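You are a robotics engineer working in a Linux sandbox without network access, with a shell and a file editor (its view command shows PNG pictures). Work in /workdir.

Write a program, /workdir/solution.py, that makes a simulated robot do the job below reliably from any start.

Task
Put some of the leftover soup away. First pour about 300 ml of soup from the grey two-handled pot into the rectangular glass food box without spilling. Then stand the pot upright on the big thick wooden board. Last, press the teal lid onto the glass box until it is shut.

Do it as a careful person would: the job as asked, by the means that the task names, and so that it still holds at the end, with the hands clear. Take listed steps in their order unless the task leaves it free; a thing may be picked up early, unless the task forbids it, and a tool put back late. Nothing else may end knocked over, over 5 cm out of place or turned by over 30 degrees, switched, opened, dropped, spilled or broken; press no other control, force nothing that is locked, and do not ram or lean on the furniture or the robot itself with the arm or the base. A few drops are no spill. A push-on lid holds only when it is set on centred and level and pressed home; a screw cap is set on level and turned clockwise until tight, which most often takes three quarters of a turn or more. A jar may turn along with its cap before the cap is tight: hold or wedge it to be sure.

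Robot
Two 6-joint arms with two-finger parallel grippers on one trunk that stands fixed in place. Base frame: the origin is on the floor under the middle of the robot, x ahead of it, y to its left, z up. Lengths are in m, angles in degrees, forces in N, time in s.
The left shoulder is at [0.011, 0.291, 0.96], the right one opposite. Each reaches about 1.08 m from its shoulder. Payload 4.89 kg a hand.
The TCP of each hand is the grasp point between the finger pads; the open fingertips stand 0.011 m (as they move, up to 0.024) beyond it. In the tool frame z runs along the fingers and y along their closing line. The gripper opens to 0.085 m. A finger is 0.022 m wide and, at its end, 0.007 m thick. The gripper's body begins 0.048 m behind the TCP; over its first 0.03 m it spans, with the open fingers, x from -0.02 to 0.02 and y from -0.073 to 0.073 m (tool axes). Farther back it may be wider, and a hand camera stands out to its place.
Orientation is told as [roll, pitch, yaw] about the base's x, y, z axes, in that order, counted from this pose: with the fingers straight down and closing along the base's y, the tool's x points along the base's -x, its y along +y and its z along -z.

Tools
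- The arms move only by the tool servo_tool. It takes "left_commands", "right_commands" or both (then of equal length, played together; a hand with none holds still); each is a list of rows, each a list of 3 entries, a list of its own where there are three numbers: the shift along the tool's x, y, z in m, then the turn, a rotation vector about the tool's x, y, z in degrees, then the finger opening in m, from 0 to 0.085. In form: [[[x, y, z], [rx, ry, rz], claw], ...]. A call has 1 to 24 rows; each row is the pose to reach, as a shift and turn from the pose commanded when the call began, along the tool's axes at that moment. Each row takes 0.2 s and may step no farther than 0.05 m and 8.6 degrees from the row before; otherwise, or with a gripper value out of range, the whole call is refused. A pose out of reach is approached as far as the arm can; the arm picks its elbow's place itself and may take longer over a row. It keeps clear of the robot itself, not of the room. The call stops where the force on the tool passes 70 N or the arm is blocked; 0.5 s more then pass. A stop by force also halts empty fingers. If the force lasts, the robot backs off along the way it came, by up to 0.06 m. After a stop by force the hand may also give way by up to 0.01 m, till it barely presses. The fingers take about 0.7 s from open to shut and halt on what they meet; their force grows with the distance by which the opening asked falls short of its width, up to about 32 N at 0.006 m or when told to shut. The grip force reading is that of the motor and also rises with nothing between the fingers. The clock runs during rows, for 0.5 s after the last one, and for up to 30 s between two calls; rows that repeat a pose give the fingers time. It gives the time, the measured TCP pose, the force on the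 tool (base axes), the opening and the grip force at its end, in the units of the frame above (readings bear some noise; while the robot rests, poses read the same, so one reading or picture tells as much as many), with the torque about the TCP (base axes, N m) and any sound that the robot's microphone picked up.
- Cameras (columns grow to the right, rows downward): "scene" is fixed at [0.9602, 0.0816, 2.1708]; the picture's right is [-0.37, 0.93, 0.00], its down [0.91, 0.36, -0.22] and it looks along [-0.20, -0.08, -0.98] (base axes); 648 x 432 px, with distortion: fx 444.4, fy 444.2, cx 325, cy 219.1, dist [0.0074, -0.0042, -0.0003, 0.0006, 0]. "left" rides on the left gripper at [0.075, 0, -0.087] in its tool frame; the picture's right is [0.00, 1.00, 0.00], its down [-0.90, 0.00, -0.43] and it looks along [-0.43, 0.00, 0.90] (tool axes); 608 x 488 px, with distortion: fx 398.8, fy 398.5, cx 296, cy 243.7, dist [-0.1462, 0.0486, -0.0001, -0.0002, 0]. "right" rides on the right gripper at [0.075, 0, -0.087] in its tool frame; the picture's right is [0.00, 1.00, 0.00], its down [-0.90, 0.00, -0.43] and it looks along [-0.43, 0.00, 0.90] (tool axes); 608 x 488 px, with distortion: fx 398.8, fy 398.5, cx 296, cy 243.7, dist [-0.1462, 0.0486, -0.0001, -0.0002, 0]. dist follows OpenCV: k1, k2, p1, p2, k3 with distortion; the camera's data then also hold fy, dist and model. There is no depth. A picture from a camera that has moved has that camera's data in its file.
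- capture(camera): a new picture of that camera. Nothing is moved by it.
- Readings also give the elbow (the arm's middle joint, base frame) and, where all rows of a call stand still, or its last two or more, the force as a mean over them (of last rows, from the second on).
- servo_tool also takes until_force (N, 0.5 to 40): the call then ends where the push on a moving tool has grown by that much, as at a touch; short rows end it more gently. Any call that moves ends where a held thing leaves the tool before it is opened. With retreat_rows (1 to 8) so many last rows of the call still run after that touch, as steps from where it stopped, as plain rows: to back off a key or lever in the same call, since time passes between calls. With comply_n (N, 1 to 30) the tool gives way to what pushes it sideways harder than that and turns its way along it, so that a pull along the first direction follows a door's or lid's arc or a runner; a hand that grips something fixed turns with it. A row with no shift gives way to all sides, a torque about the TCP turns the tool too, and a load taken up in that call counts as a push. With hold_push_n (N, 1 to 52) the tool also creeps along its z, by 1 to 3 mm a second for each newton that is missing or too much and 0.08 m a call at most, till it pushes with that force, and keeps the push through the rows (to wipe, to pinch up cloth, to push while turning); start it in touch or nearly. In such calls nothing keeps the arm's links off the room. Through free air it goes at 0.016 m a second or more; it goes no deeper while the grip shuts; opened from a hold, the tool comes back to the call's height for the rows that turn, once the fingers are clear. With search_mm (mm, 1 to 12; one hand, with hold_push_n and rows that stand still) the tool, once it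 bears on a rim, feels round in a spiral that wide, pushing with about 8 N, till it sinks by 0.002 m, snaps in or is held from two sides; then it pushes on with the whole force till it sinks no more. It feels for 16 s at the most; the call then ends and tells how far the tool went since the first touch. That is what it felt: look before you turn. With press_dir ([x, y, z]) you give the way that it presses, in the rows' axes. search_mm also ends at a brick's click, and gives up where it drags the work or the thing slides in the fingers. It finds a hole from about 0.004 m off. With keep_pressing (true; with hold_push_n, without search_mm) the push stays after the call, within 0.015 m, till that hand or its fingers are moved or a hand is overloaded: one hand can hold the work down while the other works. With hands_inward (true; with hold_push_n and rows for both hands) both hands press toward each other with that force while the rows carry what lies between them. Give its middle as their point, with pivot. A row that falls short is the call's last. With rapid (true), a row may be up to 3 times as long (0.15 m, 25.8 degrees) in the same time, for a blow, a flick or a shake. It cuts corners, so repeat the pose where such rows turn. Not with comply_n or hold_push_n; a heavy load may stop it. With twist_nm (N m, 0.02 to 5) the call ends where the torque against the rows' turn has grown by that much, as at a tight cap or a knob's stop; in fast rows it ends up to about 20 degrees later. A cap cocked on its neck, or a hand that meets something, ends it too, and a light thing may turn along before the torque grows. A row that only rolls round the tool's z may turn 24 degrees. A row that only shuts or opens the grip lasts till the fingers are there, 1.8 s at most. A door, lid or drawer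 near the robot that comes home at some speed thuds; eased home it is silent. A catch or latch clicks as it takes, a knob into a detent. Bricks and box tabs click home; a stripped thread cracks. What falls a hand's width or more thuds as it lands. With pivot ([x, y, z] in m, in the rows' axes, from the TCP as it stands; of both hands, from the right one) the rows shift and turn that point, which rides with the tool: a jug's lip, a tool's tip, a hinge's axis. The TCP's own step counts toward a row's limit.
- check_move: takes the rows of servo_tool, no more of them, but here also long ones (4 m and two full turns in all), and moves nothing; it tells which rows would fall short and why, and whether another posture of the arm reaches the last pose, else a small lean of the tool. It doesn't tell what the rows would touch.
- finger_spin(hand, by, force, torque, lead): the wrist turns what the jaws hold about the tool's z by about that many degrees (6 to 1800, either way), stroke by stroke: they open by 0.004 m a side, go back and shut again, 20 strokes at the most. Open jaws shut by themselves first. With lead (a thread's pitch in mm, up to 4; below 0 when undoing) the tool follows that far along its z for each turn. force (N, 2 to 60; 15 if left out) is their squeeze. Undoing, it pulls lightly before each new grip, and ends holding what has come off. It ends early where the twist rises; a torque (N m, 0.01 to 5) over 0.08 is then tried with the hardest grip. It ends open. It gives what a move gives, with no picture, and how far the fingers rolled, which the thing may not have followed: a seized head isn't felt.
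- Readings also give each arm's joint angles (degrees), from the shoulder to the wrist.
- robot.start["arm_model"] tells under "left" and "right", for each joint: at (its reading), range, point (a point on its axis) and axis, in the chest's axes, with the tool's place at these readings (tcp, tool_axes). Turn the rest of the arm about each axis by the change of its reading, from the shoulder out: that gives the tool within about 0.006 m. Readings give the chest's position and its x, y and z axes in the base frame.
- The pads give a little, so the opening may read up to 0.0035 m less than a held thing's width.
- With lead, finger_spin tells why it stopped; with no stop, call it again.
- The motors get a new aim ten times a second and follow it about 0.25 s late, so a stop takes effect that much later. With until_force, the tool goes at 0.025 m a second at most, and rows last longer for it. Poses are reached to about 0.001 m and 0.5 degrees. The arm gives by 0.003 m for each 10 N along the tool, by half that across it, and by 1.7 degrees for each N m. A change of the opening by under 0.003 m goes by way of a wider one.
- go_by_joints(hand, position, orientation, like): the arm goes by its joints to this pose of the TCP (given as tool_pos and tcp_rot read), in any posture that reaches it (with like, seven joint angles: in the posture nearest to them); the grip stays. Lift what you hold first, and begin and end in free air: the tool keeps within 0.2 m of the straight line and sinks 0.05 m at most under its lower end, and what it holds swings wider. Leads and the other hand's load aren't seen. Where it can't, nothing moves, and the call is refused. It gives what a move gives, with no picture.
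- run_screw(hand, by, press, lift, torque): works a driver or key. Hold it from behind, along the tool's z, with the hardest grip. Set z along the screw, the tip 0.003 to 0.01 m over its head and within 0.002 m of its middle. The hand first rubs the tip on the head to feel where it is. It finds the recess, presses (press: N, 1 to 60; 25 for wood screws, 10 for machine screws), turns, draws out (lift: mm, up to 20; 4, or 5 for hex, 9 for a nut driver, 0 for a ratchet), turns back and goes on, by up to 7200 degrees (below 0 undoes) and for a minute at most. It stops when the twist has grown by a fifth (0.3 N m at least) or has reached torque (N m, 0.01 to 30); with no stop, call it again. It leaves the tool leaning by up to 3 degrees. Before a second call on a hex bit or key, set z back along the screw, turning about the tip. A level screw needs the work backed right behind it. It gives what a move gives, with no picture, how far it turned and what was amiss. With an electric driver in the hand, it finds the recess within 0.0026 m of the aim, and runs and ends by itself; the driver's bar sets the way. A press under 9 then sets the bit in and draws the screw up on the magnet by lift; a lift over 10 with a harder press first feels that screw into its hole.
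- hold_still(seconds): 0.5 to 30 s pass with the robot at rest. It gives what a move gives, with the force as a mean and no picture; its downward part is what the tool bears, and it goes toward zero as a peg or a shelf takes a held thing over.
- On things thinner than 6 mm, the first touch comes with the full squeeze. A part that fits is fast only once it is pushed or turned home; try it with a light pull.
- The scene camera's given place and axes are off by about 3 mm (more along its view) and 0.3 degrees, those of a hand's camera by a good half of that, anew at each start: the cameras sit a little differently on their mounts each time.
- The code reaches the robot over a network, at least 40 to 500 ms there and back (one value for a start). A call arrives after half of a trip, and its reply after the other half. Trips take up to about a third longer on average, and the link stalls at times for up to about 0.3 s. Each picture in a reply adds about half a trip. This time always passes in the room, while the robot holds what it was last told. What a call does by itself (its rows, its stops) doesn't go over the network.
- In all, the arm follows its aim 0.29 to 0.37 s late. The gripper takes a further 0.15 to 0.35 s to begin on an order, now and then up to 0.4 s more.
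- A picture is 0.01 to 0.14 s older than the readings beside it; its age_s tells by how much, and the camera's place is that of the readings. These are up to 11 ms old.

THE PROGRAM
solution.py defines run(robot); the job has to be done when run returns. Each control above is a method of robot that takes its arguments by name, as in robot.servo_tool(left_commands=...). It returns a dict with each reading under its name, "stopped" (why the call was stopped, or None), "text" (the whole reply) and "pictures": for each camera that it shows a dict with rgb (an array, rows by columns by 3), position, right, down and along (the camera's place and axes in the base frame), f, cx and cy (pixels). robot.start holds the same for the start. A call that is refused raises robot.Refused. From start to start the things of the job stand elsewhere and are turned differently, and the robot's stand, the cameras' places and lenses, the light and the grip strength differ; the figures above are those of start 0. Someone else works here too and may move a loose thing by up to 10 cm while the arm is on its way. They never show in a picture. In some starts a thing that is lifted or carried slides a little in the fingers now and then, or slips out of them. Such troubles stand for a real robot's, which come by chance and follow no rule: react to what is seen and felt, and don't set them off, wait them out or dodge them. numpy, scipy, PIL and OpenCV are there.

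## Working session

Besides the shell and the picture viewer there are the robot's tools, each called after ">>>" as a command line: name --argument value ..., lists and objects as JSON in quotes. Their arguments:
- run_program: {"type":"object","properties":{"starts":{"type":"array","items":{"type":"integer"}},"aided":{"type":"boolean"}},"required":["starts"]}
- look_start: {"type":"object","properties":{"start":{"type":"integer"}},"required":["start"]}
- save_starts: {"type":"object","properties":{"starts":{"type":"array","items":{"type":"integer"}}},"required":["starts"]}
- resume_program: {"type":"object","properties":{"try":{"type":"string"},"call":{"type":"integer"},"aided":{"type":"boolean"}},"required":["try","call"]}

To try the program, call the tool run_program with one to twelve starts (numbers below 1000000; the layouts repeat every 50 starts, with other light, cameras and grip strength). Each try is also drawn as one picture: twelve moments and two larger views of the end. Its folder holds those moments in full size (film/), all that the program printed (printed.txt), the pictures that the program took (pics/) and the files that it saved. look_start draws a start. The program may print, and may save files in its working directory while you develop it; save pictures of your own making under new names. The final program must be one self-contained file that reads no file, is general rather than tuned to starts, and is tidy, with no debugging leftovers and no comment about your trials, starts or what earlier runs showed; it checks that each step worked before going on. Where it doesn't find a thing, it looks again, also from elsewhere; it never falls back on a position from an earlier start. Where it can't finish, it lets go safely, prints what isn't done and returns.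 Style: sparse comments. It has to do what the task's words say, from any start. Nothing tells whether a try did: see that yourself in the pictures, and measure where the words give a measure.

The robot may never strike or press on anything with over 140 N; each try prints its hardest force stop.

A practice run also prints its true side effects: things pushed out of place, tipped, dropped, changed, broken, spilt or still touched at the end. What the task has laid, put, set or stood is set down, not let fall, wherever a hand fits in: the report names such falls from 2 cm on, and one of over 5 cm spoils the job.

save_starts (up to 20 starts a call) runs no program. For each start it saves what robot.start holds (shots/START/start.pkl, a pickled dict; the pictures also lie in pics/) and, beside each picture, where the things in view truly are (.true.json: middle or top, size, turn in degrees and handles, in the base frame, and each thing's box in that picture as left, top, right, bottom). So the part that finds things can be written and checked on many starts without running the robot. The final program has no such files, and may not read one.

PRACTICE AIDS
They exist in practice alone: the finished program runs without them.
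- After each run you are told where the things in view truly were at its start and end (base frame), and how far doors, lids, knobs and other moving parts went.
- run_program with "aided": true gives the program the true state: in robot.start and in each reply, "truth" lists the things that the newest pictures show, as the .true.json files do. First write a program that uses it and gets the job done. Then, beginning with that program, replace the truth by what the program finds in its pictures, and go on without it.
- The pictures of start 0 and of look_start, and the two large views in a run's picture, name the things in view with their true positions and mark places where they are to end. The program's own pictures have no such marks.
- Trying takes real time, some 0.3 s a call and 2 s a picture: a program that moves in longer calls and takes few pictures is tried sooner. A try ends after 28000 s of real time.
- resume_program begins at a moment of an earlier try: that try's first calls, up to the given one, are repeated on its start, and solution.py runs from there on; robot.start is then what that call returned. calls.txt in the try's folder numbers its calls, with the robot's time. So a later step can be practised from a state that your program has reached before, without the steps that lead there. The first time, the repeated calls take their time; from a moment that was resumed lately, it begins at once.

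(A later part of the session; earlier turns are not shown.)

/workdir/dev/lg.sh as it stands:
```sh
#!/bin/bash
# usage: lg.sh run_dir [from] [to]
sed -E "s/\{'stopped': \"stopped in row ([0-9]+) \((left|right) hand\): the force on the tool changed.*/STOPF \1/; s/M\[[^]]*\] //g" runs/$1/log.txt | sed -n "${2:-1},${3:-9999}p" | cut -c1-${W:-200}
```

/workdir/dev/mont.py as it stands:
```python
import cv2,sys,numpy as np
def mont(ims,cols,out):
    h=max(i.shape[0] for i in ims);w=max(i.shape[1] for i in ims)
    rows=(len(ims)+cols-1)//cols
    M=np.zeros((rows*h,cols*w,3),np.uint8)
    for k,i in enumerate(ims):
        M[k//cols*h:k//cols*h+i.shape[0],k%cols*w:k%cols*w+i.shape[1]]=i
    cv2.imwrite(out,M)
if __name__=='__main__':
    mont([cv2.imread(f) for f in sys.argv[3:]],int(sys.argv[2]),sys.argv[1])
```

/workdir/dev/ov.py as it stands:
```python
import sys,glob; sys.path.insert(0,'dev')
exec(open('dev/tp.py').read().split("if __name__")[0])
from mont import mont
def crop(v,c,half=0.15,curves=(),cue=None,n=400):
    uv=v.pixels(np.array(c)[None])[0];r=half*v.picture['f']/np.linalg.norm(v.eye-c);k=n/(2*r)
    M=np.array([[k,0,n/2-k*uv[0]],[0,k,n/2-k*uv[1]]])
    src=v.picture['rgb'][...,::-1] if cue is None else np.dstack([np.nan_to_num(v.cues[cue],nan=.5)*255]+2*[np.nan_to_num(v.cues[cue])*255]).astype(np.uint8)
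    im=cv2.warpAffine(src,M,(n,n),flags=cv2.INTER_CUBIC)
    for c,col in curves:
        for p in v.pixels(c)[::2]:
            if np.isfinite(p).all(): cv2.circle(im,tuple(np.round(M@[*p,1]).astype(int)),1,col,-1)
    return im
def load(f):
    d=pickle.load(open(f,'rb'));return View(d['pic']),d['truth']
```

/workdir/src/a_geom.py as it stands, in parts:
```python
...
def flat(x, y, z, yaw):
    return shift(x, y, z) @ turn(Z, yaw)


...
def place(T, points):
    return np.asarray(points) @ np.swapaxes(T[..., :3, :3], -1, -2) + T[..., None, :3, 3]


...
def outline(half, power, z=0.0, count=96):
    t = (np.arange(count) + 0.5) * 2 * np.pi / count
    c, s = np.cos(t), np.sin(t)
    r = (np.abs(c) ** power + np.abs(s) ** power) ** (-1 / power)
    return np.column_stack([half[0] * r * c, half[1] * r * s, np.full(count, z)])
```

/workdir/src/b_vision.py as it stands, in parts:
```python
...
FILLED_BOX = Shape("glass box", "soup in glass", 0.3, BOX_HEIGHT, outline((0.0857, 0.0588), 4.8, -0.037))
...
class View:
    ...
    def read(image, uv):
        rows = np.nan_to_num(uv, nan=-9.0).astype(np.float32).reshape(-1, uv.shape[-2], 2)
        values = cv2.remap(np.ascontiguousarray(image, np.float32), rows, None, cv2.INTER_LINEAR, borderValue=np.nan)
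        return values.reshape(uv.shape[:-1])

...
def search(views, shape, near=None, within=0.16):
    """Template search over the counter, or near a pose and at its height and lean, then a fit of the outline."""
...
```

>>> run_program --starts '[3,11,12,16,17,19,20,21,25,27,28,33]' --aided true

```text
start 3: the program ran to its end; ended at 245 s after 99 calls; force stops 0; side effects: none; picture: runs/017_start3/film.png
truly, at the start (base frame, m): enamel pot middle [0.758, -0.08, 0.969], turned 180.0 degrees; glass food box middle [0.921, 0.199, 0.95], turned 67.0 degrees; pastry board middle [0.958, -0.446, 0.92], turned 180.0 degrees
truly, at the end (base frame, m): enamel pot middle [0.905, -0.414, 0.989], turned 100.0 degrees; glass food box middle [0.921, 0.199, 0.95], turned 67.0 degrees; pastry board middle [0.958, -0.446, 0.92], turned 180.0 degrees
Done, with about 0 ml in the box.

start 11: the program ran to its end; ended at 233 s after 109 calls; force stops 0; side effects: none; picture: runs/017_start11/film.png
truly, at the start (base frame, m): enamel pot middle [0.806, -0.095, 0.969], turned 173.0 degrees; glass food box middle [0.883, 0.214, 0.95], turned -111.0 degrees; pastry board middle [0.92, -0.472, 0.92], turned 180.0 degrees
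truly, at the end (base frame, m): enamel pot middle [0.875, -0.449, 0.989], turned -80.0 degrees; glass food box middle [0.883, 0.214, 0.95], turned -110.0 degrees; pastry board middle [0.92, -0.472, 0.92], turned 180.0 degrees
Done, with about 0 ml in the box.

start 12: the program ran to its end; ended at 196 s after 93 calls; force stops 0; side effects: none; picture: runs/017_start12/film.png
truly, at the start (base frame, m): enamel pot middle [0.72, -0.06, 0.969], turned 180.0 degrees; glass food box middle [0.771, 0.194, 0.95], turned 43.0 degrees; pastry board middle [0.92, -0.426, 0.92], turned 180.0 degrees; box lid middle [0.62, 0.45, 0.925], turned 180.0 degrees
truly, at the end (base frame, m): enamel pot middle [0.886, -0.425, 0.989], turned -80.0 degrees; glass food box middle [0.771, 0.194, 0.95], turned 43.0 degrees; pastry board middle [0.92, -0.426, 0.92], turned 180.0 degrees
truly, parts that move: hand soap pump slides from 0 (shut) to 14 (open) mm: -0 at the start, -0 to -0 on the way, -0 at the end
Done, with about 0 ml in the box.

start 16: the program ran to its end; ended at 225 s after 106 calls; force stops 0; side effects: none; picture: runs/017_start16/film.png
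truly, at the start (base frame, m): enamel pot middle [0.719, -0.068, 0.969], turned 160.0 degrees; glass food box middle [0.939, 0.226, 0.95], turned -97.0 degrees; pastry board middle [0.918, -0.461, 0.93], turned 177.0 degrees
truly, at the end (base frame, m): enamel pot middle [0.874, -0.43, 0.998], turned 100.0 degrees; glass food box middle [0.939, 0.226, 0.95], turned -97.0 degrees; pastry board middle [0.918, -0.46, 0.93], turned 177.0 degrees
Done, with about 0 ml in the box.

start 17: the program ran to its end; ended at 212 s after 104 calls; force stops 0; side effects: none; picture: runs/017_start17/film.png
truly, at the start (base frame, m): enamel pot middle [0.848, -0.042, 0.969], turned 162.0 degrees; glass food box middle [0.933, 0.255, 0.95], turned 154.0 degrees; pastry board middle [0.808, -0.427, 0.93], turned -175.0 degrees; box lid middle [0.67, 0.4, 0.925], turned 180.0 degrees
truly, at the end (base frame, m): enamel pot middle [0.789, -0.427, 1.0], turned 98.0 degrees; glass food box middle [0.933, 0.255, 0.95], turned 154.0 degrees; pastry board middle [0.808, -0.427, 0.93], turned -175.0 degrees
Done, with about 0 ml in the box.

start 19: the program ran to its end; ended at 257 s after 120 calls; force stops 0; side effects: none; picture: runs/017_start19/film.png
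truly, at the start (base frame, m): enamel pot middle [0.903, -0.035, 0.969], turned 1.0 degrees; glass food box middle [0.855, 0.203, 0.95], turned 159.0 degrees; pastry board middle [0.921, -0.395, 0.93], turned 180.0 degrees
truly, at the end (base frame, m): enamel pot middle [0.9, -0.396, 1.0], turned 100.0 degrees; glass food box middle [0.855, 0.203, 0.95], turned 160.0 degrees; pastry board middle [0.921, -0.395, 0.93], turned 180.0 degrees
truly, parts that move: hand soap pump slides from 0 (shut) to 14 (open) mm: -0 at the start, -0 to -0 on the way, -0 at the end; dish soap pump slides from 0 (shut) to 14 (open) mm: -0 at the start, -0 to -0 on the way, -0 at the end
Done, with about 0 ml in the box.

start 20: the program ran to its end; ended at 197 s after 104 calls; force stops 0; side effects: none; picture: runs/017_start20/film.png
truly, at the start (base frame, m): enamel pot middle [0.689, -0.08, 0.969], turned 180.0 degrees; glass food box middle [0.808, 0.169, 0.95], turned -106.0 degrees; pastry board middle [0.818, -0.458, 0.93], turned -171.0 degrees; box lid middle [0.62, 0.4, 0.925], turned 180.0 degrees
truly, at the end (base frame, m): enamel pot middle [0.82, -0.455, 1.0], turned -78.0 degrees; glass food box middle [0.808, 0.168, 0.95], turned -106.0 degrees; pastry board middle [0.818, -0.458, 0.93], turned -171.0 degrees
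Done, with about 0 ml in the box.

start 21: the program ran to its end; ended at 231 s after 97 calls; force stops 0; side effects: none; picture: runs/017_start21/film.png
truly, at the start (base frame, m): enamel pot middle [0.817, -0.07, 0.969], turned -180.0 degrees; glass food box middle [0.802, 0.154, 0.95], turned 172.0 degrees; pastry board middle [0.938, -0.496, 0.92], turned 180.0 degrees
truly, at the end (base frame, m): enamel pot middle [0.874, -0.452, 0.989], turned -80.0 degrees; glass food box middle [0.802, 0.154, 0.95], turned 172.0 degrees; pastry board middle [0.938, -0.496, 0.92], turned 180.0 degrees
Done, with about 0 ml in the box.

start 25: the program ran to its end; ended at 246 s after 140 calls; force stops 0; side effects: none; picture: runs/017_start25/film.png
truly, at the start (base frame, m): enamel pot middle [0.786, -0.113, 0.969], turned -168.0 degrees; glass food box middle [0.872, 0.253, 0.95], turned 116.0 degrees; pastry board middle [0.92, -0.475, 0.92], turned 180.0 degrees; box lid middle [0.62, 0.4, 0.925], turned 180.0 degrees
truly, at the end (base frame, m): enamel pot middle [0.876, -0.446, 0.989], turned 101.0 degrees; glass food box middle [0.872, 0.253, 0.95], turned 116.0 degrees; pastry board middle [0.92, -0.475, 0.92], turned 180.0 degrees
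Done, with about 0 ml in the box.

start 27: the program ran to its end; ended at 208 s after 100 calls; force stops 0; side effects: none; picture: runs/017_start27/film.png
truly, at the start (base frame, m): enamel pot middle [0.757, -0.13, 0.969], turned 180.0 degrees; glass food box middle [0.761, 0.103, 0.95], turned 166.0 degrees; pastry board middle [0.865, -0.506, 0.93], turned 5.0 degrees
truly, at the end (base frame, m): enamel pot middle [0.805, -0.48, 1.001], turned -91.0 degrees; glass food box middle [0.761, 0.103, 0.95], turned 166.0 degrees; pastry board middle [0.865, -0.506, 0.93], turned 5.0 degrees
truly, parts that move: hand soap pump slides from 0 (shut) to 14 (open) mm: -0 at the start, -0 to -0 on the way, -0 at the end
Done, with about 0 ml in the box.

start 28: the program ran to its end; ended at 198 s after 97 calls; force stops 0; side effects: none; picture: runs/017_start28/film.png
truly, at the start (base frame, m): enamel pot middle [0.881, -0.123, 0.969], turned -9.0 degrees; glass food box middle [0.859, 0.27, 0.95], turned -10.0 degrees; pastry board middle [0.958, -0.496, 0.92], turned -180.0 degrees
truly, at the end (base frame, m): enamel pot middle [0.883, -0.45, 0.989], turned -80.0 degrees; glass food box middle [0.859, 0.27, 0.95], turned -10.0 degrees; pastry board middle [0.958, -0.496, 0.92], turned 180.0 degrees
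truly, parts that move: hand soap pump slides from 0 (shut) to 14 (open) mm: -0 at the start, -0 to -0 on the way, -0 at the end
Done, with about 0 ml in the box.

start 33: the program ran to its end; ended at 197 s after 102 calls; force stops 0; side effects: none; picture: runs/017_start33/film.png
truly, at the start (base frame, m): enamel pot middle [0.701, -0.03, 0.969], turned 180.0 degrees; glass food box middle [0.864, 0.285, 0.95], turned -67.0 degrees; pastry board middle [0.856, -0.381, 0.93], turned 88.0 degrees
truly, at the end (base frame, m): enamel pot middle [0.848, -0.36, 1.0], turned 120.0 degrees; glass food box middle [0.864, 0.285, 0.95], turned -67.0 degrees; pastry board middle [0.856, -0.381, 0.93], turned 88.0 degrees
Done, with about 0 ml in the box.
```

```bash
cd /workdir; for s in 3 11 12 16 17 19 20 21 25 27 28 33; do f=runs/017_start$s/log.txt; echo "== $s drags $(grep -c '> drag' $f) grasps $(grep -c '> grasp' $f) picks $(grep -c '> pick' $f) slides $(grep -c '> slide' $f) press $(grep -c '> press' $f) search $(grep -c 'sank\|felt' $f) refused $(grep -c REFUSED $f) reach $(grep -c 'out of reach' $f) hard $(grep -o "hardest press[^,}]*" $f | tail -1) $(tail -1 $f)"; awk '/> lay/{f=1} f&&/spot (glass|lid)/{printf "%s[%s %s %s] ", $3, $(NF-3),$(NF-2),$(NF-1)} /< lay/{f=0;g=1} g&&/TRUTH box lid/{print "  laid", $5,$6,$7,$8,$10; g=0}' $f; done
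```

```text
== 3 drags 1 grasps 1 picks 1 slides 0 press 1 search 0 refused 1 reach 0 hard   245.2 end, real 494 s
glass[0.8 2.3 -0.4] glass[spot glass box] lid[0.0 2.0 -0.5]   laid [0.921, 0.199, 0.979] -113.0 0
== 11 drags 1 grasps 1 picks 1 slides 0 press 1 search 0 refused 1 reach 0 hard   233.2 end, real 484 s
glass[-4.5 -1.7 -0.1] glass[spot glass box] lid[-4.5 -2.7 -0.1]   laid [0.883, 0.214, 0.979] -111.0 0
== 12 drags 1 grasps 1 picks 1 slides 0 press 1 search 0 refused 1 reach 0 hard   196.0 end, real 423 s
glass[0.0 -1.2 -0.3] glass[spot glass box] lid[-2.0 -1.0 -0.8]   laid [0.771, 0.194, 0.979] -137.0 0
== 16 drags 1 grasps 1 picks 1 slides 0 press 1 search 0 refused 1 reach 0 hard   224.6 end, real 504 s
glass[-3.7 2.8 1.0] glass[spot glass box] lid[-4.2 1.0 0.4]   laid [0.939, 0.226, 0.979] -96.0 0
== 17 drags 1 grasps 1 picks 1 slides 0 press 1 search 0 refused 0 reach 0 hard   212.1 end, real 482 s
glass[-0.2 -4.0 -0.6] glass[spot glass box] lid[-1.7 -4.2 -1.7]   laid [0.933, 0.255, 0.979] 154.0 0
== 19 drags 2 grasps 1 picks 1 slides 0 press 1 search 0 refused 0 reach 0 hard   257.0 end, real 531 s
glass[1.0 -0.2 0.8] glass[spot glass box] lid[0.3 0.0 -0.2]   laid [0.855, 0.203, 0.979] 159.0 0
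== 20 drags 1 grasps 1 picks 1 slides 0 press 1 search 0 refused 1 reach 0 hard   197.0 end, real 438 s
glass[-2.2 -3.5 0.0] glass[spot glass box] lid[-3.2 -3.7 0.4]   laid [0.807, 0.169, 0.979] -105.0 0
== 21 drags 1 grasps 1 picks 1 slides 0 press 1 search 0 refused 0 reach 0 hard   230.8 end, real 460 s
glass[-0.5 -1.2 0.2] glass[spot glass box] lid[-1.7 -0.2 -0.0]   laid [0.802, 0.154, 0.979] 171.0 0
== 25 drags 1 grasps 1 picks 1 slides 1 press 1 search 1 refused 0 reach 0 hard   245.6 end, real 545 s
glass[-1.0 1.8 2.3] glass[spot glass box] lid[-0.5 -1.0 -0.3]   laid [0.867, 0.263, 0.982] 118.0 2
== 27 drags 1 grasps 1 picks 1 slides 0 press 1 search 0 refused 0 reach 0 hard   208.3 end, real 477 s
glass[0.3 -3.5 -0.1] glass[-1.2 -1.2 -1.4] lid[-1.2 -2.7 -1.0]   laid [0.761, 0.102, 0.979] 166.0 0
== 28 drags 1 grasps 1 picks 1 slides 0 press 1 search 0 refused 0 reach 0 hard   198.1 end, real 450 s
glass[2.8 -2.5 0.8] glass[spot glass box] lid[1.3 -3.0 -1.4]   laid [0.858, 0.271, 0.982] 172.0 2
== 33 drags 1 grasps 1 picks 1 slides 0 press 1 search 0 refused 0 reach 0 hard   196.6 end, real 437 s
glass[-4.0 -0.5 -0.1] glass[spot glass box] lid[-4.2 0.5 -0.1]   laid [0.864, 0.284, 0.979] 114.0 0
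```

View /workdir/runs/017_start16/film.png

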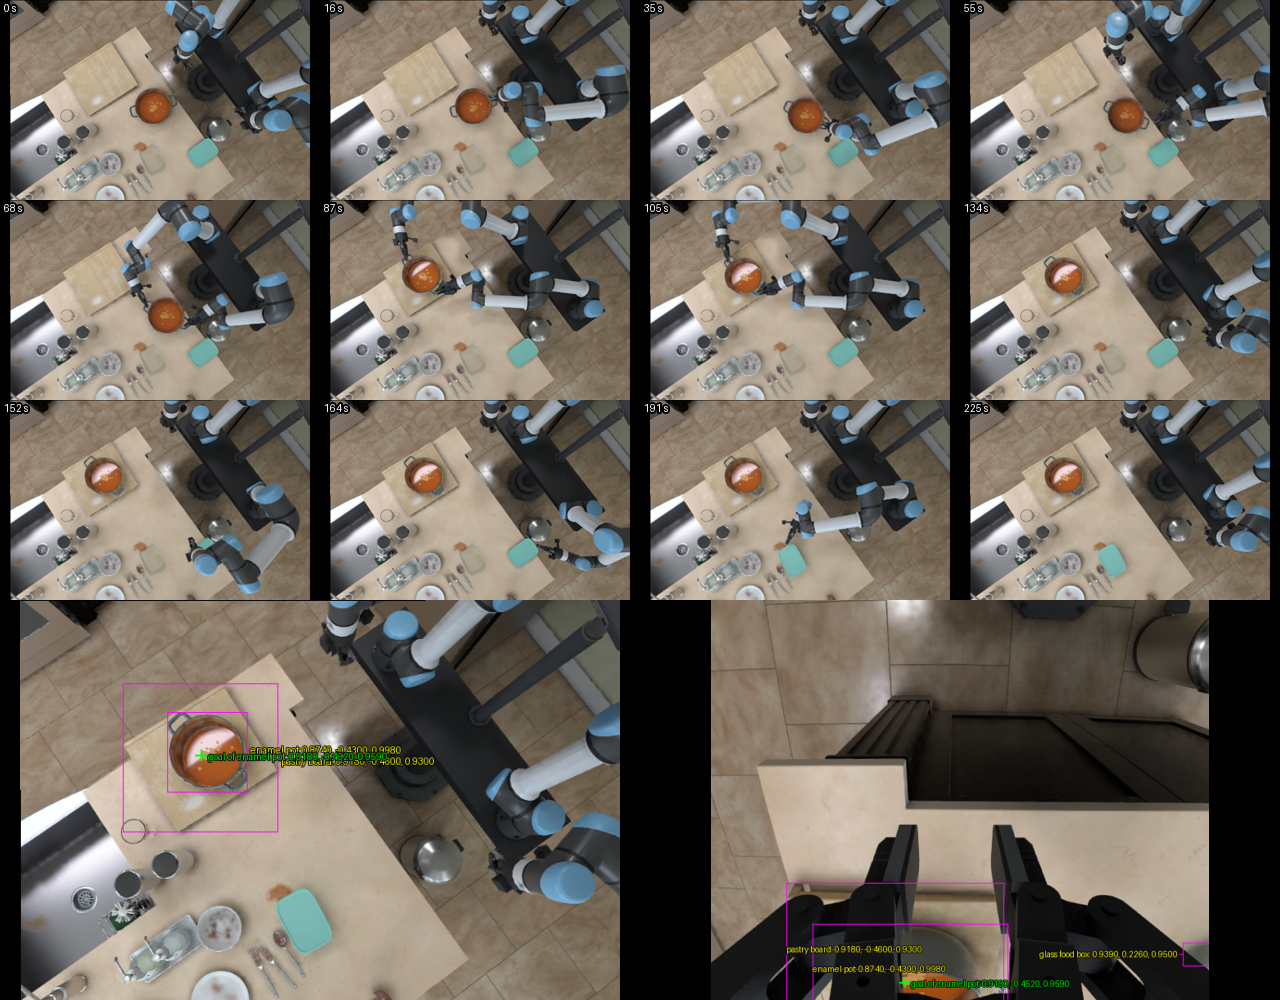

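```bash
cd /workdir && cat src/*.py dev/dbg.py > solution.py && python3 -c "import solution"
```

```text
(no output)
```

>>> run_program --starts '[66,52,78,57]' --aided true

```text
start 66: the program ran to its end; ended at 439 s after 128 calls; force stops 0; side effects: none; picture: runs/018_start66/film.png
truly, at the start (base frame, m): enamel pot middle [0.719, -0.068, 0.969], turned 160.0 degrees; glass food box middle [0.939, 0.226, 0.95], turned -97.0 degrees; pastry board middle [0.918, -0.461, 0.93], turned 177.0 degrees; box lid middle [0.62, 0.4, 0.925], turned -180.0 degrees
truly, at the end (base frame, m): enamel pot middle [0.867, -0.451, 0.999], turned 98.0 degrees; glass food box middle [0.939, 0.226, 0.95], turned -97.0 degrees; pastry board middle [0.918, -0.46, 0.93], turned 177.0 degrees
Done, with about 298 ml in the box.

start 52: the program ran to its end; ended at 442 s after 116 calls; force stops 0; side effects: none; picture: runs/018_start52/film.png
truly, at the start (base frame, m): enamel pot middle [0.689, -0.08, 0.969], turned 180.0 degrees; glass food box middle [0.699, 0.185, 0.95], turned 11.0 degrees; pastry board middle [0.851, -0.414, 0.93], turned 179.0 degrees; box lid middle [0.62, 0.4, 0.925], turned 180.0 degrees
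truly, at the end (base frame, m): enamel pot middle [0.828, -0.42, 1.0], turned 90.0 degrees; glass food box middle [0.699, 0.185, 0.95], turned 11.0 degrees; pastry board middle [0.851, -0.414, 0.93], turned 179.0 degrees
Done, with about 287 ml in the box.

start 78: the program ran to its end; ended at 708 s after 198 calls; force stops 0; side effects: none; picture: runs/018_start78/film.png
truly, at the start (base frame, m): enamel pot middle [0.881, -0.123, 0.969], turned -9.0 degrees; glass food box middle [0.859, 0.27, 0.95], turned -10.0 degrees; pastry board middle [0.958, -0.496, 0.92], turned 180.0 degrees
truly, at the end (base frame, m): enamel pot middle [0.884, -0.445, 0.989], turned -79.0 degrees; glass food box middle [0.859, 0.269, 0.95], turned -10.0 degrees; pastry board middle [0.958, -0.496, 0.92], turned 180.0 degrees
truly, parts that move: hand soap pump slides from 0 (shut) to 14 (open) mm: -0 at the start, -0 to -0 on the way, -0 at the end
Not done: shut the box (the lid could not be shut).

start 57: the program ran to its end; ended at 423 s after 120 calls; force stops 0; side effects: none; picture: runs/018_start57/film.png
truly, at the start (base frame, m): enamel pot middle [0.678, -0.08, 0.969], turned -180.0 degrees; glass food box middle [0.72, 0.167, 0.95], turned -87.0 degrees; pastry board middle [0.778, -0.441, 0.93], turned 95.0 degrees; box lid middle [0.62, 0.4, 0.925], turned -180.0 degrees
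truly, at the end (base frame, m): enamel pot middle [0.778, -0.423, 1.0], turned -90.0 degrees; glass food box middle [0.72, 0.167, 0.95], turned -87.0 degrees; pastry board middle [0.778, -0.441, 0.93], turned 95.0 degrees
truly, parts that move: hand soap pump slides from 0 (shut) to 14 (open) mm: -0 at the start, -0 to -0 on the way, -0 at the end
Done, with about 295 ml in the box.
```

```bash
cd /workdir; tail -qn1 runs/018_start*/log.txt; n=$(grep -n "> shut" runs/018_start78/log.txt | head -1 | cut -d: -f1); W=230 dev/lg.sh 018_start78 $n $((n+95))
```

```text
 442.1 end, real 1988 s
 423.3 end, real 1815 s
 439.4 end, real 2015 s
 708.2 end, real 2950 s
 368.9 > shut (0.8560 0.2710 0.9790 170.2) 0.549
 368.9 > survey
 372.8   #94 servo l [0.7896, 0.2821, 1.2219] [-0.5, -8.0, -10.4] F[-0.3, 0.4, -0.4] w0.0851/0 
 372.8   spot glass box (0.8553 0.2723 0.9790 170.3) err -3.7 2.3 0.3 [0.63]
 372.8   spot lid (0.6175 0.3483 0.9250 1.5) err -2.5 -1.7 1.5 [0.08 0.59]
 377.4   #97 servo l [0.5937, 0.3495, 1.1742] [-0.3, 2.0, -7.5] F[0.1, 0.1, 0.0] w0.0851/0 
 377.4   spot lid (0.6198 0.3518 0.9250 179.9) err -0.2 1.8 -0.1 [0.66]
 377.4 < survey False
 377.4 > pick (-0.1036 -0.0250 0.0000 120.0) True
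 383.8   #99 go_by l [0.4813, 0.3272, 1.115] [90.0, 0.1, -60.2] F[-0.3, 0.8, 0.2] w0.0851/0 
 386.0   #100 servo l [0.4803, 0.3271, 0.9248] [90.0, 0.1, -60.1] F[0.8, 0.4, 0.3] w0.0302/0 
 386.0   spot lid (0.6198 0.3518 0.9250 -0.1) err -0.2 1.8 -0.1 [0.61]
 389.3   #102 servo l [0.5159, 0.3271, 0.9247] [90.0, 0.1, -60.1] F[1.1, 0.3, 0.5] w0.0302/0 
 391.3   #103 servo l [0.5161, 0.3271, 0.9251] [90.4, 0.1, -60.1] F[0.08, -0.09, 0.75] w0.0089/31 
 394.0   #104 servo l [0.5159, 0.3263, 1.0661] [90.0, 0.1, -60.1] F[-0.5, 1.1, 0.0] w0.0089/30 
 394.0 < pick True
 394.0 > lay
 394.0 > hover_over_box
 394.0    TRUTH box lid [0.62, 0.349, 1.063] -180.0 tilt 2 [1.055, 1.071]
 394.0   spot glass box (0.8580 0.2710 0.9790 -9.4) err -1.0 1.0 0.6 [0.72]
 397.3   #106 servo l [0.758, 0.2613, 1.0799] [84.4, 3.2, -69.6] F[-0.4, -0.5, 0.3] w0.0089/31 
 397.3    TRUTH box lid [0.863, 0.267, 1.065] 171.0 tilt 9 [1.044, 1.085]
 397.3 > sags
 397.3 < sags False
 397.3   spot glass box (0.8578 0.2700 0.9790 -9.3) err -1.2 0.0 0.7 [0.61]
 397.3 < hover_over_box (0.8580 0.2710 0.9790 -9.4)
 400.1   #108 servo l [0.7577, 0.262, 1.0164] [84.5, 3.2, -69.6] F[-0.4, -0.2, 0.1] w0.0089/31 
 400.1    TRUTH box lid [0.863, 0.268, 1.001] 171.0 tilt 9 [0.98, 1.021]
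 400.1   spot lid (0.8610 0.2710 1.0019 169.7) err -2.0 3.0 -1.3 [0.57]
 402.1   #110 servo l [0.7611, 0.2604, 1.0162] [85.3, 5.1, -69.0] F[0.3, -0.1, -0.4] w0.0089/31 
 404.4   #111 servo l [0.7616, 0.2604, 1.0009] [85.8, 5.0, -68.9] F[0.3, 0.6, 2.8] w0.0089/30 
 406.2   #112 servo l [0.7569, 0.2612, 1.0006] [85.9, 5.0, -68.9] F[1.4, 0.1, 2.2] w0.0089/31 
 407.7   #113 servo l [0.7565, 0.2612, 1.0009] [85.4, 5.2, -69.0] F[0.35, -0.87, 3.76] w0.0199/0 
 410.8   #114 servo l [0.716, 0.2669, 0.9994] [85.3, 5.3, -69.0] F[-0.3, 0.4, -0.2] w0.0199/0 
 412.8   #115 servo l [0.7152, 0.2677, 1.17] [85.2, 5.3, -69.0] F[-0.2, -0.1, -0.1] w0.0199/0 
 412.8 < lay True
 412.8 > survey
 418.1   #116 go_by l [0.7901, 0.284, 1.2289] [0.0, -7.5, -10.7] F[-0.5, -0.5, -0.5] w0.0199/0 
 418.1    TRUTH box lid [0.859, 0.269, 0.979] 170.0 tilt 0 [0.975, 0.984]
 418.1 < survey True
 418.1 > slide (0.8553 0.2723 0.9790 170.3)
 418.1 > touch (0.8580 0.2693 0.9968 -129.2) 0.085
 422.8   #118 servo l [0.8574, 0.2691, 1.116] [0.1, -9.9, 50.7] F[0.5, 0.3, 1.5] w0.0855/0 
 424.4   #119 servo l [0.8573, 0.2697, 1.0127] [0.1, -9.9, 50.7] F[-0.9, 0.8, 0.5] w0.0848/0 
 427.2   #120 servo l [0.8583, 0.2695, 0.9968] [0.1, -9.9, 50.7] F[0.4, -0.1, 2.3] w0.0852/0 STOPF 11
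 427.2 < touch True
 429.5   #121 servo l [0.8545, 0.2707, 0.9963] [-0.1, -10.0, 50.3] F[2.08, -0.75, 3.67] w0.0858/2 
 429.5 > lift_off
 431.2   #122 servo l [0.8552, 0.2702, 1.0449] [0.0, -10.0, 50.2] F[0.9, 0.5, 0.4] w0.0853/0 {'heard': 'snap'}
 432.6   #123 servo l [0.8534, 0.2674, 1.1255] [0.0, -10.0, 50.2] F[0.3, 0.0, 0.4] w0.0853/0 
 432.6 > press
 432.6 > touch (0.8526 0.2690 1.0076 -129.7) 0.000
 434.9   #124 servo l [0.8514, 0.2681, 1.1276] [0.0, -9.9, 50.4] F[1.3, -0.2, -0.4] w0.0000/25 
 436.5   #125 servo l [0.8504, 0.2699, 1.0218] [0.0, -10.0, 50.4] F[-0.6, -0.7, 0.2] w0.0000/25 
 439.1   #126 servo l [0.8526, 0.2691, 1.0095] [0.0, -9.9, 50.4] F[-0.3, -0.4, 1.2] w0.0000/21 STOPF 10
 439.1 < touch True
 442.8   #127 servo l [0.8521, 0.2693, 1.0087] [-0.7, -10.3, 50.6] F[-1.43, 0.68, 29.58] w0.0000/21 
 459.8   #128 servo l [0.8466, 0.2712, 1.0093] [-0.2, -9.7, 50.5] F[0.3, -0.15, 8.65] w0.0000/21 {'the left tool went since the first touch': [-0.0059, 0.0019, 0.0005]}
 459.8 > lift_off
 461.5   #129 servo l [0.8453, 0.2724, 1.057] [0.0, -9.9, 50.4] F[-0.2, -0.4, -0.2] w0.0000/25 
 462.9   #130 servo l [0.8448, 0.271, 1.1343] [0.0, -9.9, 50.4] F[0.5, 0.4, -0.6] w0.0000/25 
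 462.9 < press False
 462.9 > survey
 466.2   #131 servo l [0.7906, 0.2845, 1.2268] [0.1, -7.6, -10.4] F[0.0, 0.1, -0.3] w0.0852/0 
 466.2    TRUTH box lid [0.859, 0.27, 0.979] 170.0 tilt 0 [0.975, 0.984]
 466.2 < survey True
 466.2 > press
 466.2 > touch (0.8526 0.2690 1.0076 -129.7) 0.000
 470.8   #133 servo l [0.8533, 0.2695, 1.1264] [0.0, -10.0, 50.3] F[-0.1, 0.3, -0.4] w0.0000/25 
 472.5   #134 servo l [0.8523, 0.2692, 1.0216] [0.0, -10.0, 50.3] F[0.2, -1.0, -0.6] w0.0000/25 
 475.0   #135 servo l [0.8525, 0.2694, 1.0094] [-0.1, -10.0, 50.3] F[0.4, -0.2, 1.2] w0.0000/21 STOPF 9
 475.0 < touch True
 478.7   #136 servo l [0.8525, 0.2692, 1.0089] [-0.6, -10.2, 50.3] F[-4.65, 1.09, 29.76] w0.0000/21 
 495.8   #137 servo l [0.846, 0.2676, 1.0091] [-0.3, -10.1, 49.8] F[0.29, -0.1, 8.72] w0.0000/22 {'the left tool went since the first touch': [-0.0063, -0.0017, 0.0005]}
 495.8 > lift_off
 497.4   #138 servo l [0.8458, 0.2689, 1.0564] [0.0, -10.2, 49.8] F[-0.1, -0.7, 1.1] w0.0000/24 
 498.9   #139 servo l [0.8483, 0.2696, 1.1346] [0.0, -10.2, 49.8] F[-0.2, -0.2, 0.2] w0.0000/26 
 498.9 < press False
 498.9 > survey
 502.2   #140 servo l [0.7901, 0.2849, 1.2275] [-0.1, -7.5, -10.4] F[0.4, -1.2, -0.1] w0.0853/0 
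 502.2 < survey True
 502.2 > press
 502.2 > touch (0.8526 0.2690 1.0076 -129.7) 0.000
 506.9   #142 servo l [0.8522, 0.2705, 1.1259] [-0.1, -9.8, 50.4] F[0.1, 0.5, 0.3] w0.0000/24 
 508.5   #143 servo l [0.8536, 0.2689, 1.0203] [-0.1, -9.8, 50.4] F[0.3, 0.6, 0.4] w0.0000/26 
 511.0   #144 servo l [0.8516, 0.27, 1.0095] [-0.1, -9.8, 50.4] F[0.2, -0.2, -0.5] w0.0000/20 STOPF 9
 511.0 < touch True
 514.6   #145 servo l [0.8518, 0.2702, 1.0087] [-0.6, -10.0, 50.5] F[-5.04, 1.07, 29.64] w0.0000/22 
 531.7   #146 servo l [0.8454, 0.2688, 1.0093] [-0.4, -9.9, 49.9] F[0.22, -0.15, 8.69] w0.0000/21 {'the left tool went since the first touch': [-0.0062, -0.0014, 0.0006]}
 531.7 > lift_off
 533.3   #147 servo l [0.8458, 0.2685, 1.056] [-0.1, -10.1, 49.9] F[-0.8, 0.2, -0.2] w0.0000/25 
 534.8   #148 servo l [0.845, 0.2689, 1.135] [-0.1, -10.1, 49.9] F[-0.1, 0.6, 0.2] w0.0000/25 
 534.8 < press False
 534.8 > survey
 538.0   #149 servo l [0.7901, 0.2873, 1.2289] [0.1, -7.4, -10.3] F[-0.4, -0.1, 0.1] w0.0852/0 
 538.0 < survey True
```

View /workdir/runs/018_start78/film.png

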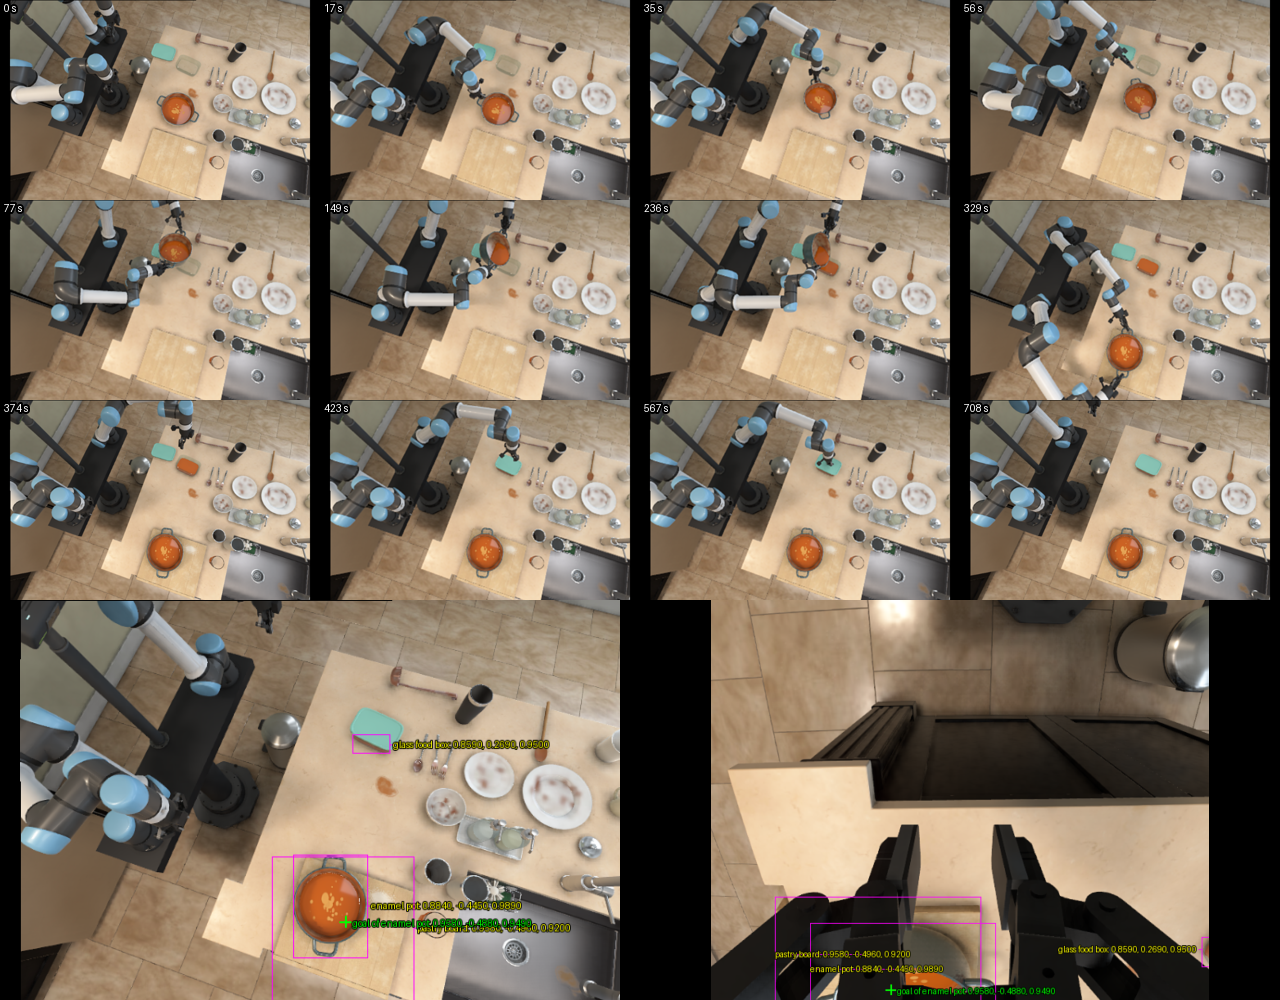

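```bash
cd /workdir && for d in runs/017_start* runs/018_start*; do echo "== $d"; awk '/> press/{n++; f=1} n==1&&f&&/servo/&&!/w0.08/{c++; if(c>=3&&c<=5) print "   ", $6,$7,$8,$9,$10, $11,$12,$13, ($0~/snap/?"SNAP":"")}' $d/log.txt | paste - - - | tr -s ' ' ; done; python3 - <<'E'
import pickle,glob
for d in ('018_start78','018_start66'):
    for f in sorted(glob.glob(f'/workdir/runs/{d}/c*_left.pkl'))[-2:]:
        print(d,f[-13:],pickle.load(open(f,'rb'))['truth'].get('box lid'))
E
```

```text
== runs/017_start11
 0.2141, 1.0216] [-0.1, -10.0, 9.4] F[0.2, 0.3, 0.0] 	 0.2142, 1.0096] [-0.1, -10.0, 9.4] F[0.9, 0.4, 1.0] 	 0.2135, 1.0076] [-0.2, -10.6, 9.4] F[-2.17, 0.97, 29.22] SNAP
== runs/017_start12
 0.1936, 1.0079] [-0.1, -0.1, 73.8] F[-0.7, -0.3, 1.6] 	 0.1933, 1.0062] [-0.8, -0.2, 73.8] F[-3.65, 1.37, 30.09] SNAP	 0.1929, 1.0366] [-0.2, -0.1, 73.8] F[0.7, -0.5, -0.1] 
== runs/017_start16
 0.2284, 1.0221] [0.0, -20.1, -8.2] F[-1.1, 0.4, -0.1] 	 0.2285, 1.0102] [0.0, -20.1, -8.2] F[0.2, 0.0, 1.2] 	 0.2285, 1.0084] [0.2, -21.4, -8.2] F[0.0, 0.22, 29.29] SNAP
== runs/017_start17
 0.258, 1.0227] [-0.2, -19.9, 3.9] F[0.1, 0.2, -0.2] 	 0.2574, 1.0102] [-0.2, -19.9, 3.9] F[-0.7, 0.2, 1.4] 	 0.2576, 1.0082] [-0.2, -21.0, 3.9] F[-1.63, 1.46, 28.99] SNAP
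== runs/017_start19
 0.1999, 1.0094] [0.1, -9.8, 39.0] F[1.6, -0.1, 0.8] 	 0.1999, 1.0075] [-0.4, -10.0, 39.1] F[-4.6, 1.14, 29.6] SNAP	 0.1997, 1.037] [0.1, -9.8, 39.0] F[1.0, -0.3, 0.0] 
== runs/017_start20
 0.1704, 1.0081] [0.1, -0.2, 74.5] F[-0.2, -0.7, 1.5] 	 0.17, 1.0061] [-0.7, -0.3, 74.5] F[-2.98, 1.16, 29.97] SNAP	 0.1707, 1.037] [0.0, -0.2, 74.4] F[0.3, -0.3, 1.0] 
== runs/017_start21
 0.1531, 1.0079] [-0.1, -0.2, 81.4] F[0.1, 0.4, 1.0] 	 0.153, 1.0063] [-0.6, -0.2, 81.4] F[-6.24, 1.84, 29.53] SNAP	 0.1526, 1.0372] [-0.1, -0.3, 81.4] F[0.4, -0.6, 0.3] 
== runs/017_start25
 0.2505, 1.0112] [0.0, -10.1, 26.0] F[0.3, -0.6, 0.6] 	 0.2497, 1.01] [-0.5, -10.7, 26.1] F[-1.12, 0.59, 29.47] 	 0.2497, 1.008] [-0.8, -8.5, 26.2] F[0.78, -0.64, 20.74] SNAP
== runs/017_start27
 0.1012, 1.0081] [0.0, -0.1, 75.2] F[0.7, 0.1, 0.7] 	 0.1013, 1.0061] [-0.7, -0.1, 75.2] F[-3.28, 1.46, 29.48] SNAP	 0.1017, 1.0364] [0.0, -0.1, 75.2] F[-0.2, -0.2, 0.8] 
== runs/017_start28
 0.2668, 1.0113] [0.2, -9.9, 49.6] F[0.4, -0.4, 0.3] 	 0.2669, 1.0076] [-0.2, -10.2, 49.7] F[-5.59, 1.39, 28.74] SNAP	 0.2676, 1.0365] [0.2, -9.9, 49.6] F[0.2, 0.7, 0.3] 
== runs/017_start3
 0.1997, 1.021] [0.1, -20.1, 5.4] F[0.2, -0.2, -0.3] 	 0.1996, 1.0102] [0.1, -20.1, 5.4] F[0.3, -0.2, 0.8] 	 0.1995, 1.0082] [-0.1, -21.3, 5.5] F[-0.14, 0.58, 29.11] SNAP
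== runs/017_start33
 0.2821, 1.0095] [0.1, -10.0, 54.3] F[0.8, -0.2, 0.3] 	 0.2821, 1.0077] [-0.6, -10.3, 54.5] F[-1.73, 1.61, 29.42] SNAP	 0.2823, 1.0374] [0.1, -10.0, 54.3] F[0.7, 0.0, -0.4] 
== runs/018_start52
 0.1868, 1.008] [0.1, 0.0, 70.5] F[0.0, 0.2, 0.8] 	 0.1872, 1.0061] [-0.5, -0.2, 70.5] F[-4.32, 1.75, 29.94] SNAP	 0.1868, 1.0382] [0.1, 0.0, 70.5] F[-0.3, -0.9, -0.3] 
== runs/018_start57
 0.1649, 1.0081] [0.2, 0.1, 92.4] F[-0.1, -0.6, 1.3] 	 0.165, 1.0061] [-0.4, 0.1, 92.4] F[-4.81, 1.67, 29.86] SNAP	 0.1647, 1.0386] [0.0, 0.1, 92.4] F[0.1, 0.1, 0.4] 
== runs/018_start66
 0.2307, 1.0219] [0.0, -20.0, -7.7] F[-0.9, -0.3, 0.8] 	 0.2292, 1.0105] [0.0, -20.0, -7.6] F[1.0, -0.5, 0.3] 	 0.229, 1.0084] [0.0, -21.1, -7.7] F[-1.51, -1.28, 29.27] SNAP
== runs/018_start78
 0.2691, 1.0095] [0.0, -9.9, 50.4] F[-0.3, -0.4, 1.2] 	 0.2693, 1.0087] [-0.7, -10.3, 50.6] F[-1.43, 0.68, 29.58] 	 0.2712, 1.0093] [-0.2, -9.7, 50.5] F[0.3, -0.15, 8.65] 
018_start78 c168_left.pkl {'name': 'box lid', 'centre': [0.859, 0.27, 0.979], 'size': [0.206, 0.142, 0.01], 'yaw': 170.0, 'tilt': 0, 'foot_top_z': [0.975, 0.984]}
018_start78 c183_left.pkl {'name': 'box lid', 'centre': [0.859, 0.27, 0.979], 'size': [0.206, 0.142, 0.01], 'yaw': 170.0, 'tilt': 0, 'foot_top_z': [0.975, 0.984]}
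018_start66 c109_left.pkl {'name': 'box lid', 'centre': [0.936, 0.23, 1.067], 'size': [0.206, 0.142, 0.01], 'yaw': -97.0, 'tilt': 8, 'foot_top_z': [1.048, 1.087]}
018_start66 c119_left.pkl {'name': 'box lid', 'centre': [0.939, 0.226, 0.979], 'size': [0.206, 0.142, 0.01], 'yaw': -97.0, 'tilt': 0, 'foot_top_z': [0.975, 0.984]}
```

```bash
cd /workdir && for s in 66 52 78 57; do echo "== $s"; grep "tilt [0-9]* [0-9. ]*$\|< weight\|< tilt" runs/018_start$s/log.txt | grep "<" | awk '{printf "%s ", ($3=="tilt"? "| t" substr($4,1,5) : substr($4,1,5))} END{print ""}'; grep "spot" runs/018_start$s/log.txt | awk '/glass|lid/' | cut -c1-110 | head -12; done
```

```text
== 66
31.59 31.64 | t36 | t42.0 31.57 31.61 | t48.0 30.9 30.85 | t54.0 29.46 29.25 | t56.70 29.03 28.81 | t57.52 28.63 28.64 | t0 28.63 
   4.8   spot glass box (0.9395 0.2250 0.9790 81.8) err 0.5 -1.0 -1.2 [0.26 0.13 0.26]
  47.4   spot glass box (0.9388 0.2248 0.9790 82.0) err -0.2 -1.2 -1.0 [0.26 0.12 0.27]
 134.5   spot glass box (0.9383 0.2253 0.9790 79.0) err -0.7 -0.7 -4.0 [0.06 0.12 0.1 ]
 362.3   spot glass box (0.9390 0.2285 0.9790 82.5) err 0.0 2.5 -0.5 [0.67]
 362.3   spot lid None  
 371.3   spot lid (0.6160 0.3995 0.9250 -0.0) err -4.0 -0.5 0.0 [0.51 0.29]
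 374.4   spot lid (0.6180 0.3990 0.9250 -180.0) err -2.0 -1.0 0.0 [0.8]
 381.9   spot lid (0.6178 0.4018 0.9250 -180.0) err -2.2 1.8 0.0 [0.67]
 389.2   spot glass box (0.9380 0.2238 0.9790 82.2) err -1.0 -2.2 -0.8 [0.62]
 393.9   spot glass box (0.9403 0.2278 0.9790 82.5) err 1.3 1.8 -0.5 [0.39]
 396.5   spot lid (0.9354 0.2278 1.0024 83.2) err -1.6 -1.2 0.2 [0.57]
== 52
31.59 31.55 | t36 | t42.0 31.45 31.42 | t48.0 30.86 31.0 | t54.0 29.72 29.46 | t57.73 28.97 28.8 | t58.70 28.73 28.62 | t0 28.70 
   4.5   spot glass box (0.6998 0.1880 0.9790 10.5) err 0.8 3.0 -0.5 [0.43 0.16 0.3 ]
  50.5   spot glass box (0.6993 0.1883 0.9790 -169.4) err 0.3 3.3 -0.4 [0.42 0.09 0.32]
 142.8   spot glass box (0.6983 0.1865 0.9790 11.6) err -0.7 1.5 0.6 [0.09 0.18 0.17]
 372.6   spot glass box (0.7000 0.1868 0.9790 -169.2) err 1.0 1.8 -0.2 [0.71]
 372.6   spot lid (0.6190 0.4028 0.9250 179.3) err -1.0 2.8 -0.7 [0.37 0.59]
 378.0   spot lid (0.6218 0.4015 0.9250 0.1) err 1.8 1.5 0.1 [0.66]
 386.5   spot lid (0.6218 0.4015 0.9250 0.1) err 1.8 1.5 0.1 [0.64]
 394.7   spot glass box (0.7020 0.1865 0.9790 -169.4) err 3.0 1.5 -0.4 [0.78]
 398.0   spot glass box (0.6940 0.1863 0.9790 -169.2) err -5.0 1.3 -0.2 [0.43]
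 401.2   spot lid (0.7070 0.1893 1.0023 -169.2) err 2.0 1.3 -0.2 [0.56]
== 78
31.61 31.54 | t36 | t42.0 31.58 31.38 | t48.0 31.2 30.77 | t54.0 29.6 29.14 | t56.37 29.06 28.8 | t57.31 28.95 28.61 | t0 28.62 
   4.8   spot glass box (0.8560 0.2710 0.9790 -10.0) err -3.0 1.0 -0.0 [0.35 0.12 0.29]
  49.2   spot glass box (0.8560 0.2710 0.9790 170.2) err -3.0 1.0 0.2 [0.37 0.12 0.3 ]
 138.6   spot glass box (0.8595 0.2710 0.9790 169.7) err 0.5 1.0 -0.3 [0.19 0.19 0.18]
 372.8   spot glass box (0.8553 0.2723 0.9790 170.3) err -3.7 2.3 0.3 [0.63]
 372.8   spot lid (0.6175 0.3483 0.9250 1.5) err -2.5 -1.7 1.5 [0.08 0.59]
 377.4   spot lid (0.6198 0.3518 0.9250 179.9) err -0.2 1.8 -0.1 [0.66]
 386.0   spot lid (0.6198 0.3518 0.9250 -0.1) err -0.2 1.8 -0.1 [0.61]
 394.0   spot glass box (0.8580 0.2710 0.9790 -9.4) err -1.0 1.0 0.6 [0.72]
 397.3   spot glass box (0.8578 0.2700 0.9790 -9.3) err -1.2 0.0 0.7 [0.61]
 400.1   spot lid (0.8610 0.2710 1.0019 169.7) err -2.0 3.0 -1.3 [0.57]
== 57
31.62 31.54 | t36 | t42.0 31.45 31.5 | t48.0 30.82 30.43 | t54.0 29.49 29.22 | t56.66 29.18 28.73 | t57.27 28.81 28.54 | t0 28.63 
   4.6   spot glass box (0.7198 0.1653 0.9790 92.5) err -0.2 -1.7 -0.5 [0.34 0.11 0.26]
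  42.1   spot glass box (0.7200 0.1658 0.9790 92.3) err 0.0 -1.2 -0.7 [0.32 0.11 0.28]
 129.7   spot glass box (0.7208 0.1660 0.9790 89.8) err 0.8 -1.0 -3.2 [0.21 0.16 0.2 ]
 354.6   spot glass box (0.7195 0.1650 0.9790 92.6) err -0.5 -2.0 -0.4 [0.65]
 354.6   spot lid (0.6178 0.3985 0.9250 -1.0) err -2.2 -1.5 -1.0 [0.32 0.35]
 359.4   spot lid (0.6210 0.3978 0.9250 179.6) err 1.0 -2.2 -0.4 [0.67]
 367.9   spot lid (0.6223 0.3960 0.9250 0.4) err 2.3 -4.0 0.4 [0.58]
 375.4   spot glass box (0.7238 0.1625 0.9790 92.9) err 3.8 -4.5 -0.1 [0.76]
 380.6   spot glass box (0.7183 0.1763 0.9790 93.2) err -1.7 9.3 0.2 [0.55]
 383.5   spot lid (0.7283 0.1548 1.0016 93.6) err 2.3 -2.2 0.6 [0.57]
```

```bash
cd /workdir && cat > dev/e14.py <<'E'
exec(open('dev/ov.py').read())
import re
ims=[]
for s in (66,52,78,57):
    log=open(f'runs/018_start{s}/log.txt').read().split('\n')
    i=[k for k,l in enumerate(log) if '> shut' in l][0]
    n=[int(m.group(1)) for l in log[:i] for m in [re.search(r'#(\d+)',l)] if m][-1]
    fs=[f for f in sorted(glob.glob(f'runs/018_start{s}/c*_*.pkl')) if int(f.split('/c')[-1][:3])>n+1]
    L=[f for f in fs if 'left' in f];S=[f for f in fs if 'scene' in f]
    k=1 if s==66 else 0
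    for f in (L[0],S[0],L[2+k],L[3+k]):
        v,t=load(f);b=t['glass food box'];T=flat(*b['centre'][:2],.979,b['yaw'])
        ims.append(crop(v,T[:3,3]-[0,0,.03],0.15,[(place(T,FILLED_BOX.top),(255,0,0)),(place(T,outline((0.083,0.056),4.8,-0.054)),(0,255,0))],n=380))
mont(ims,4,'dev/m.png')
E
python3 dev/e14.py
```

```text
(no output)
```

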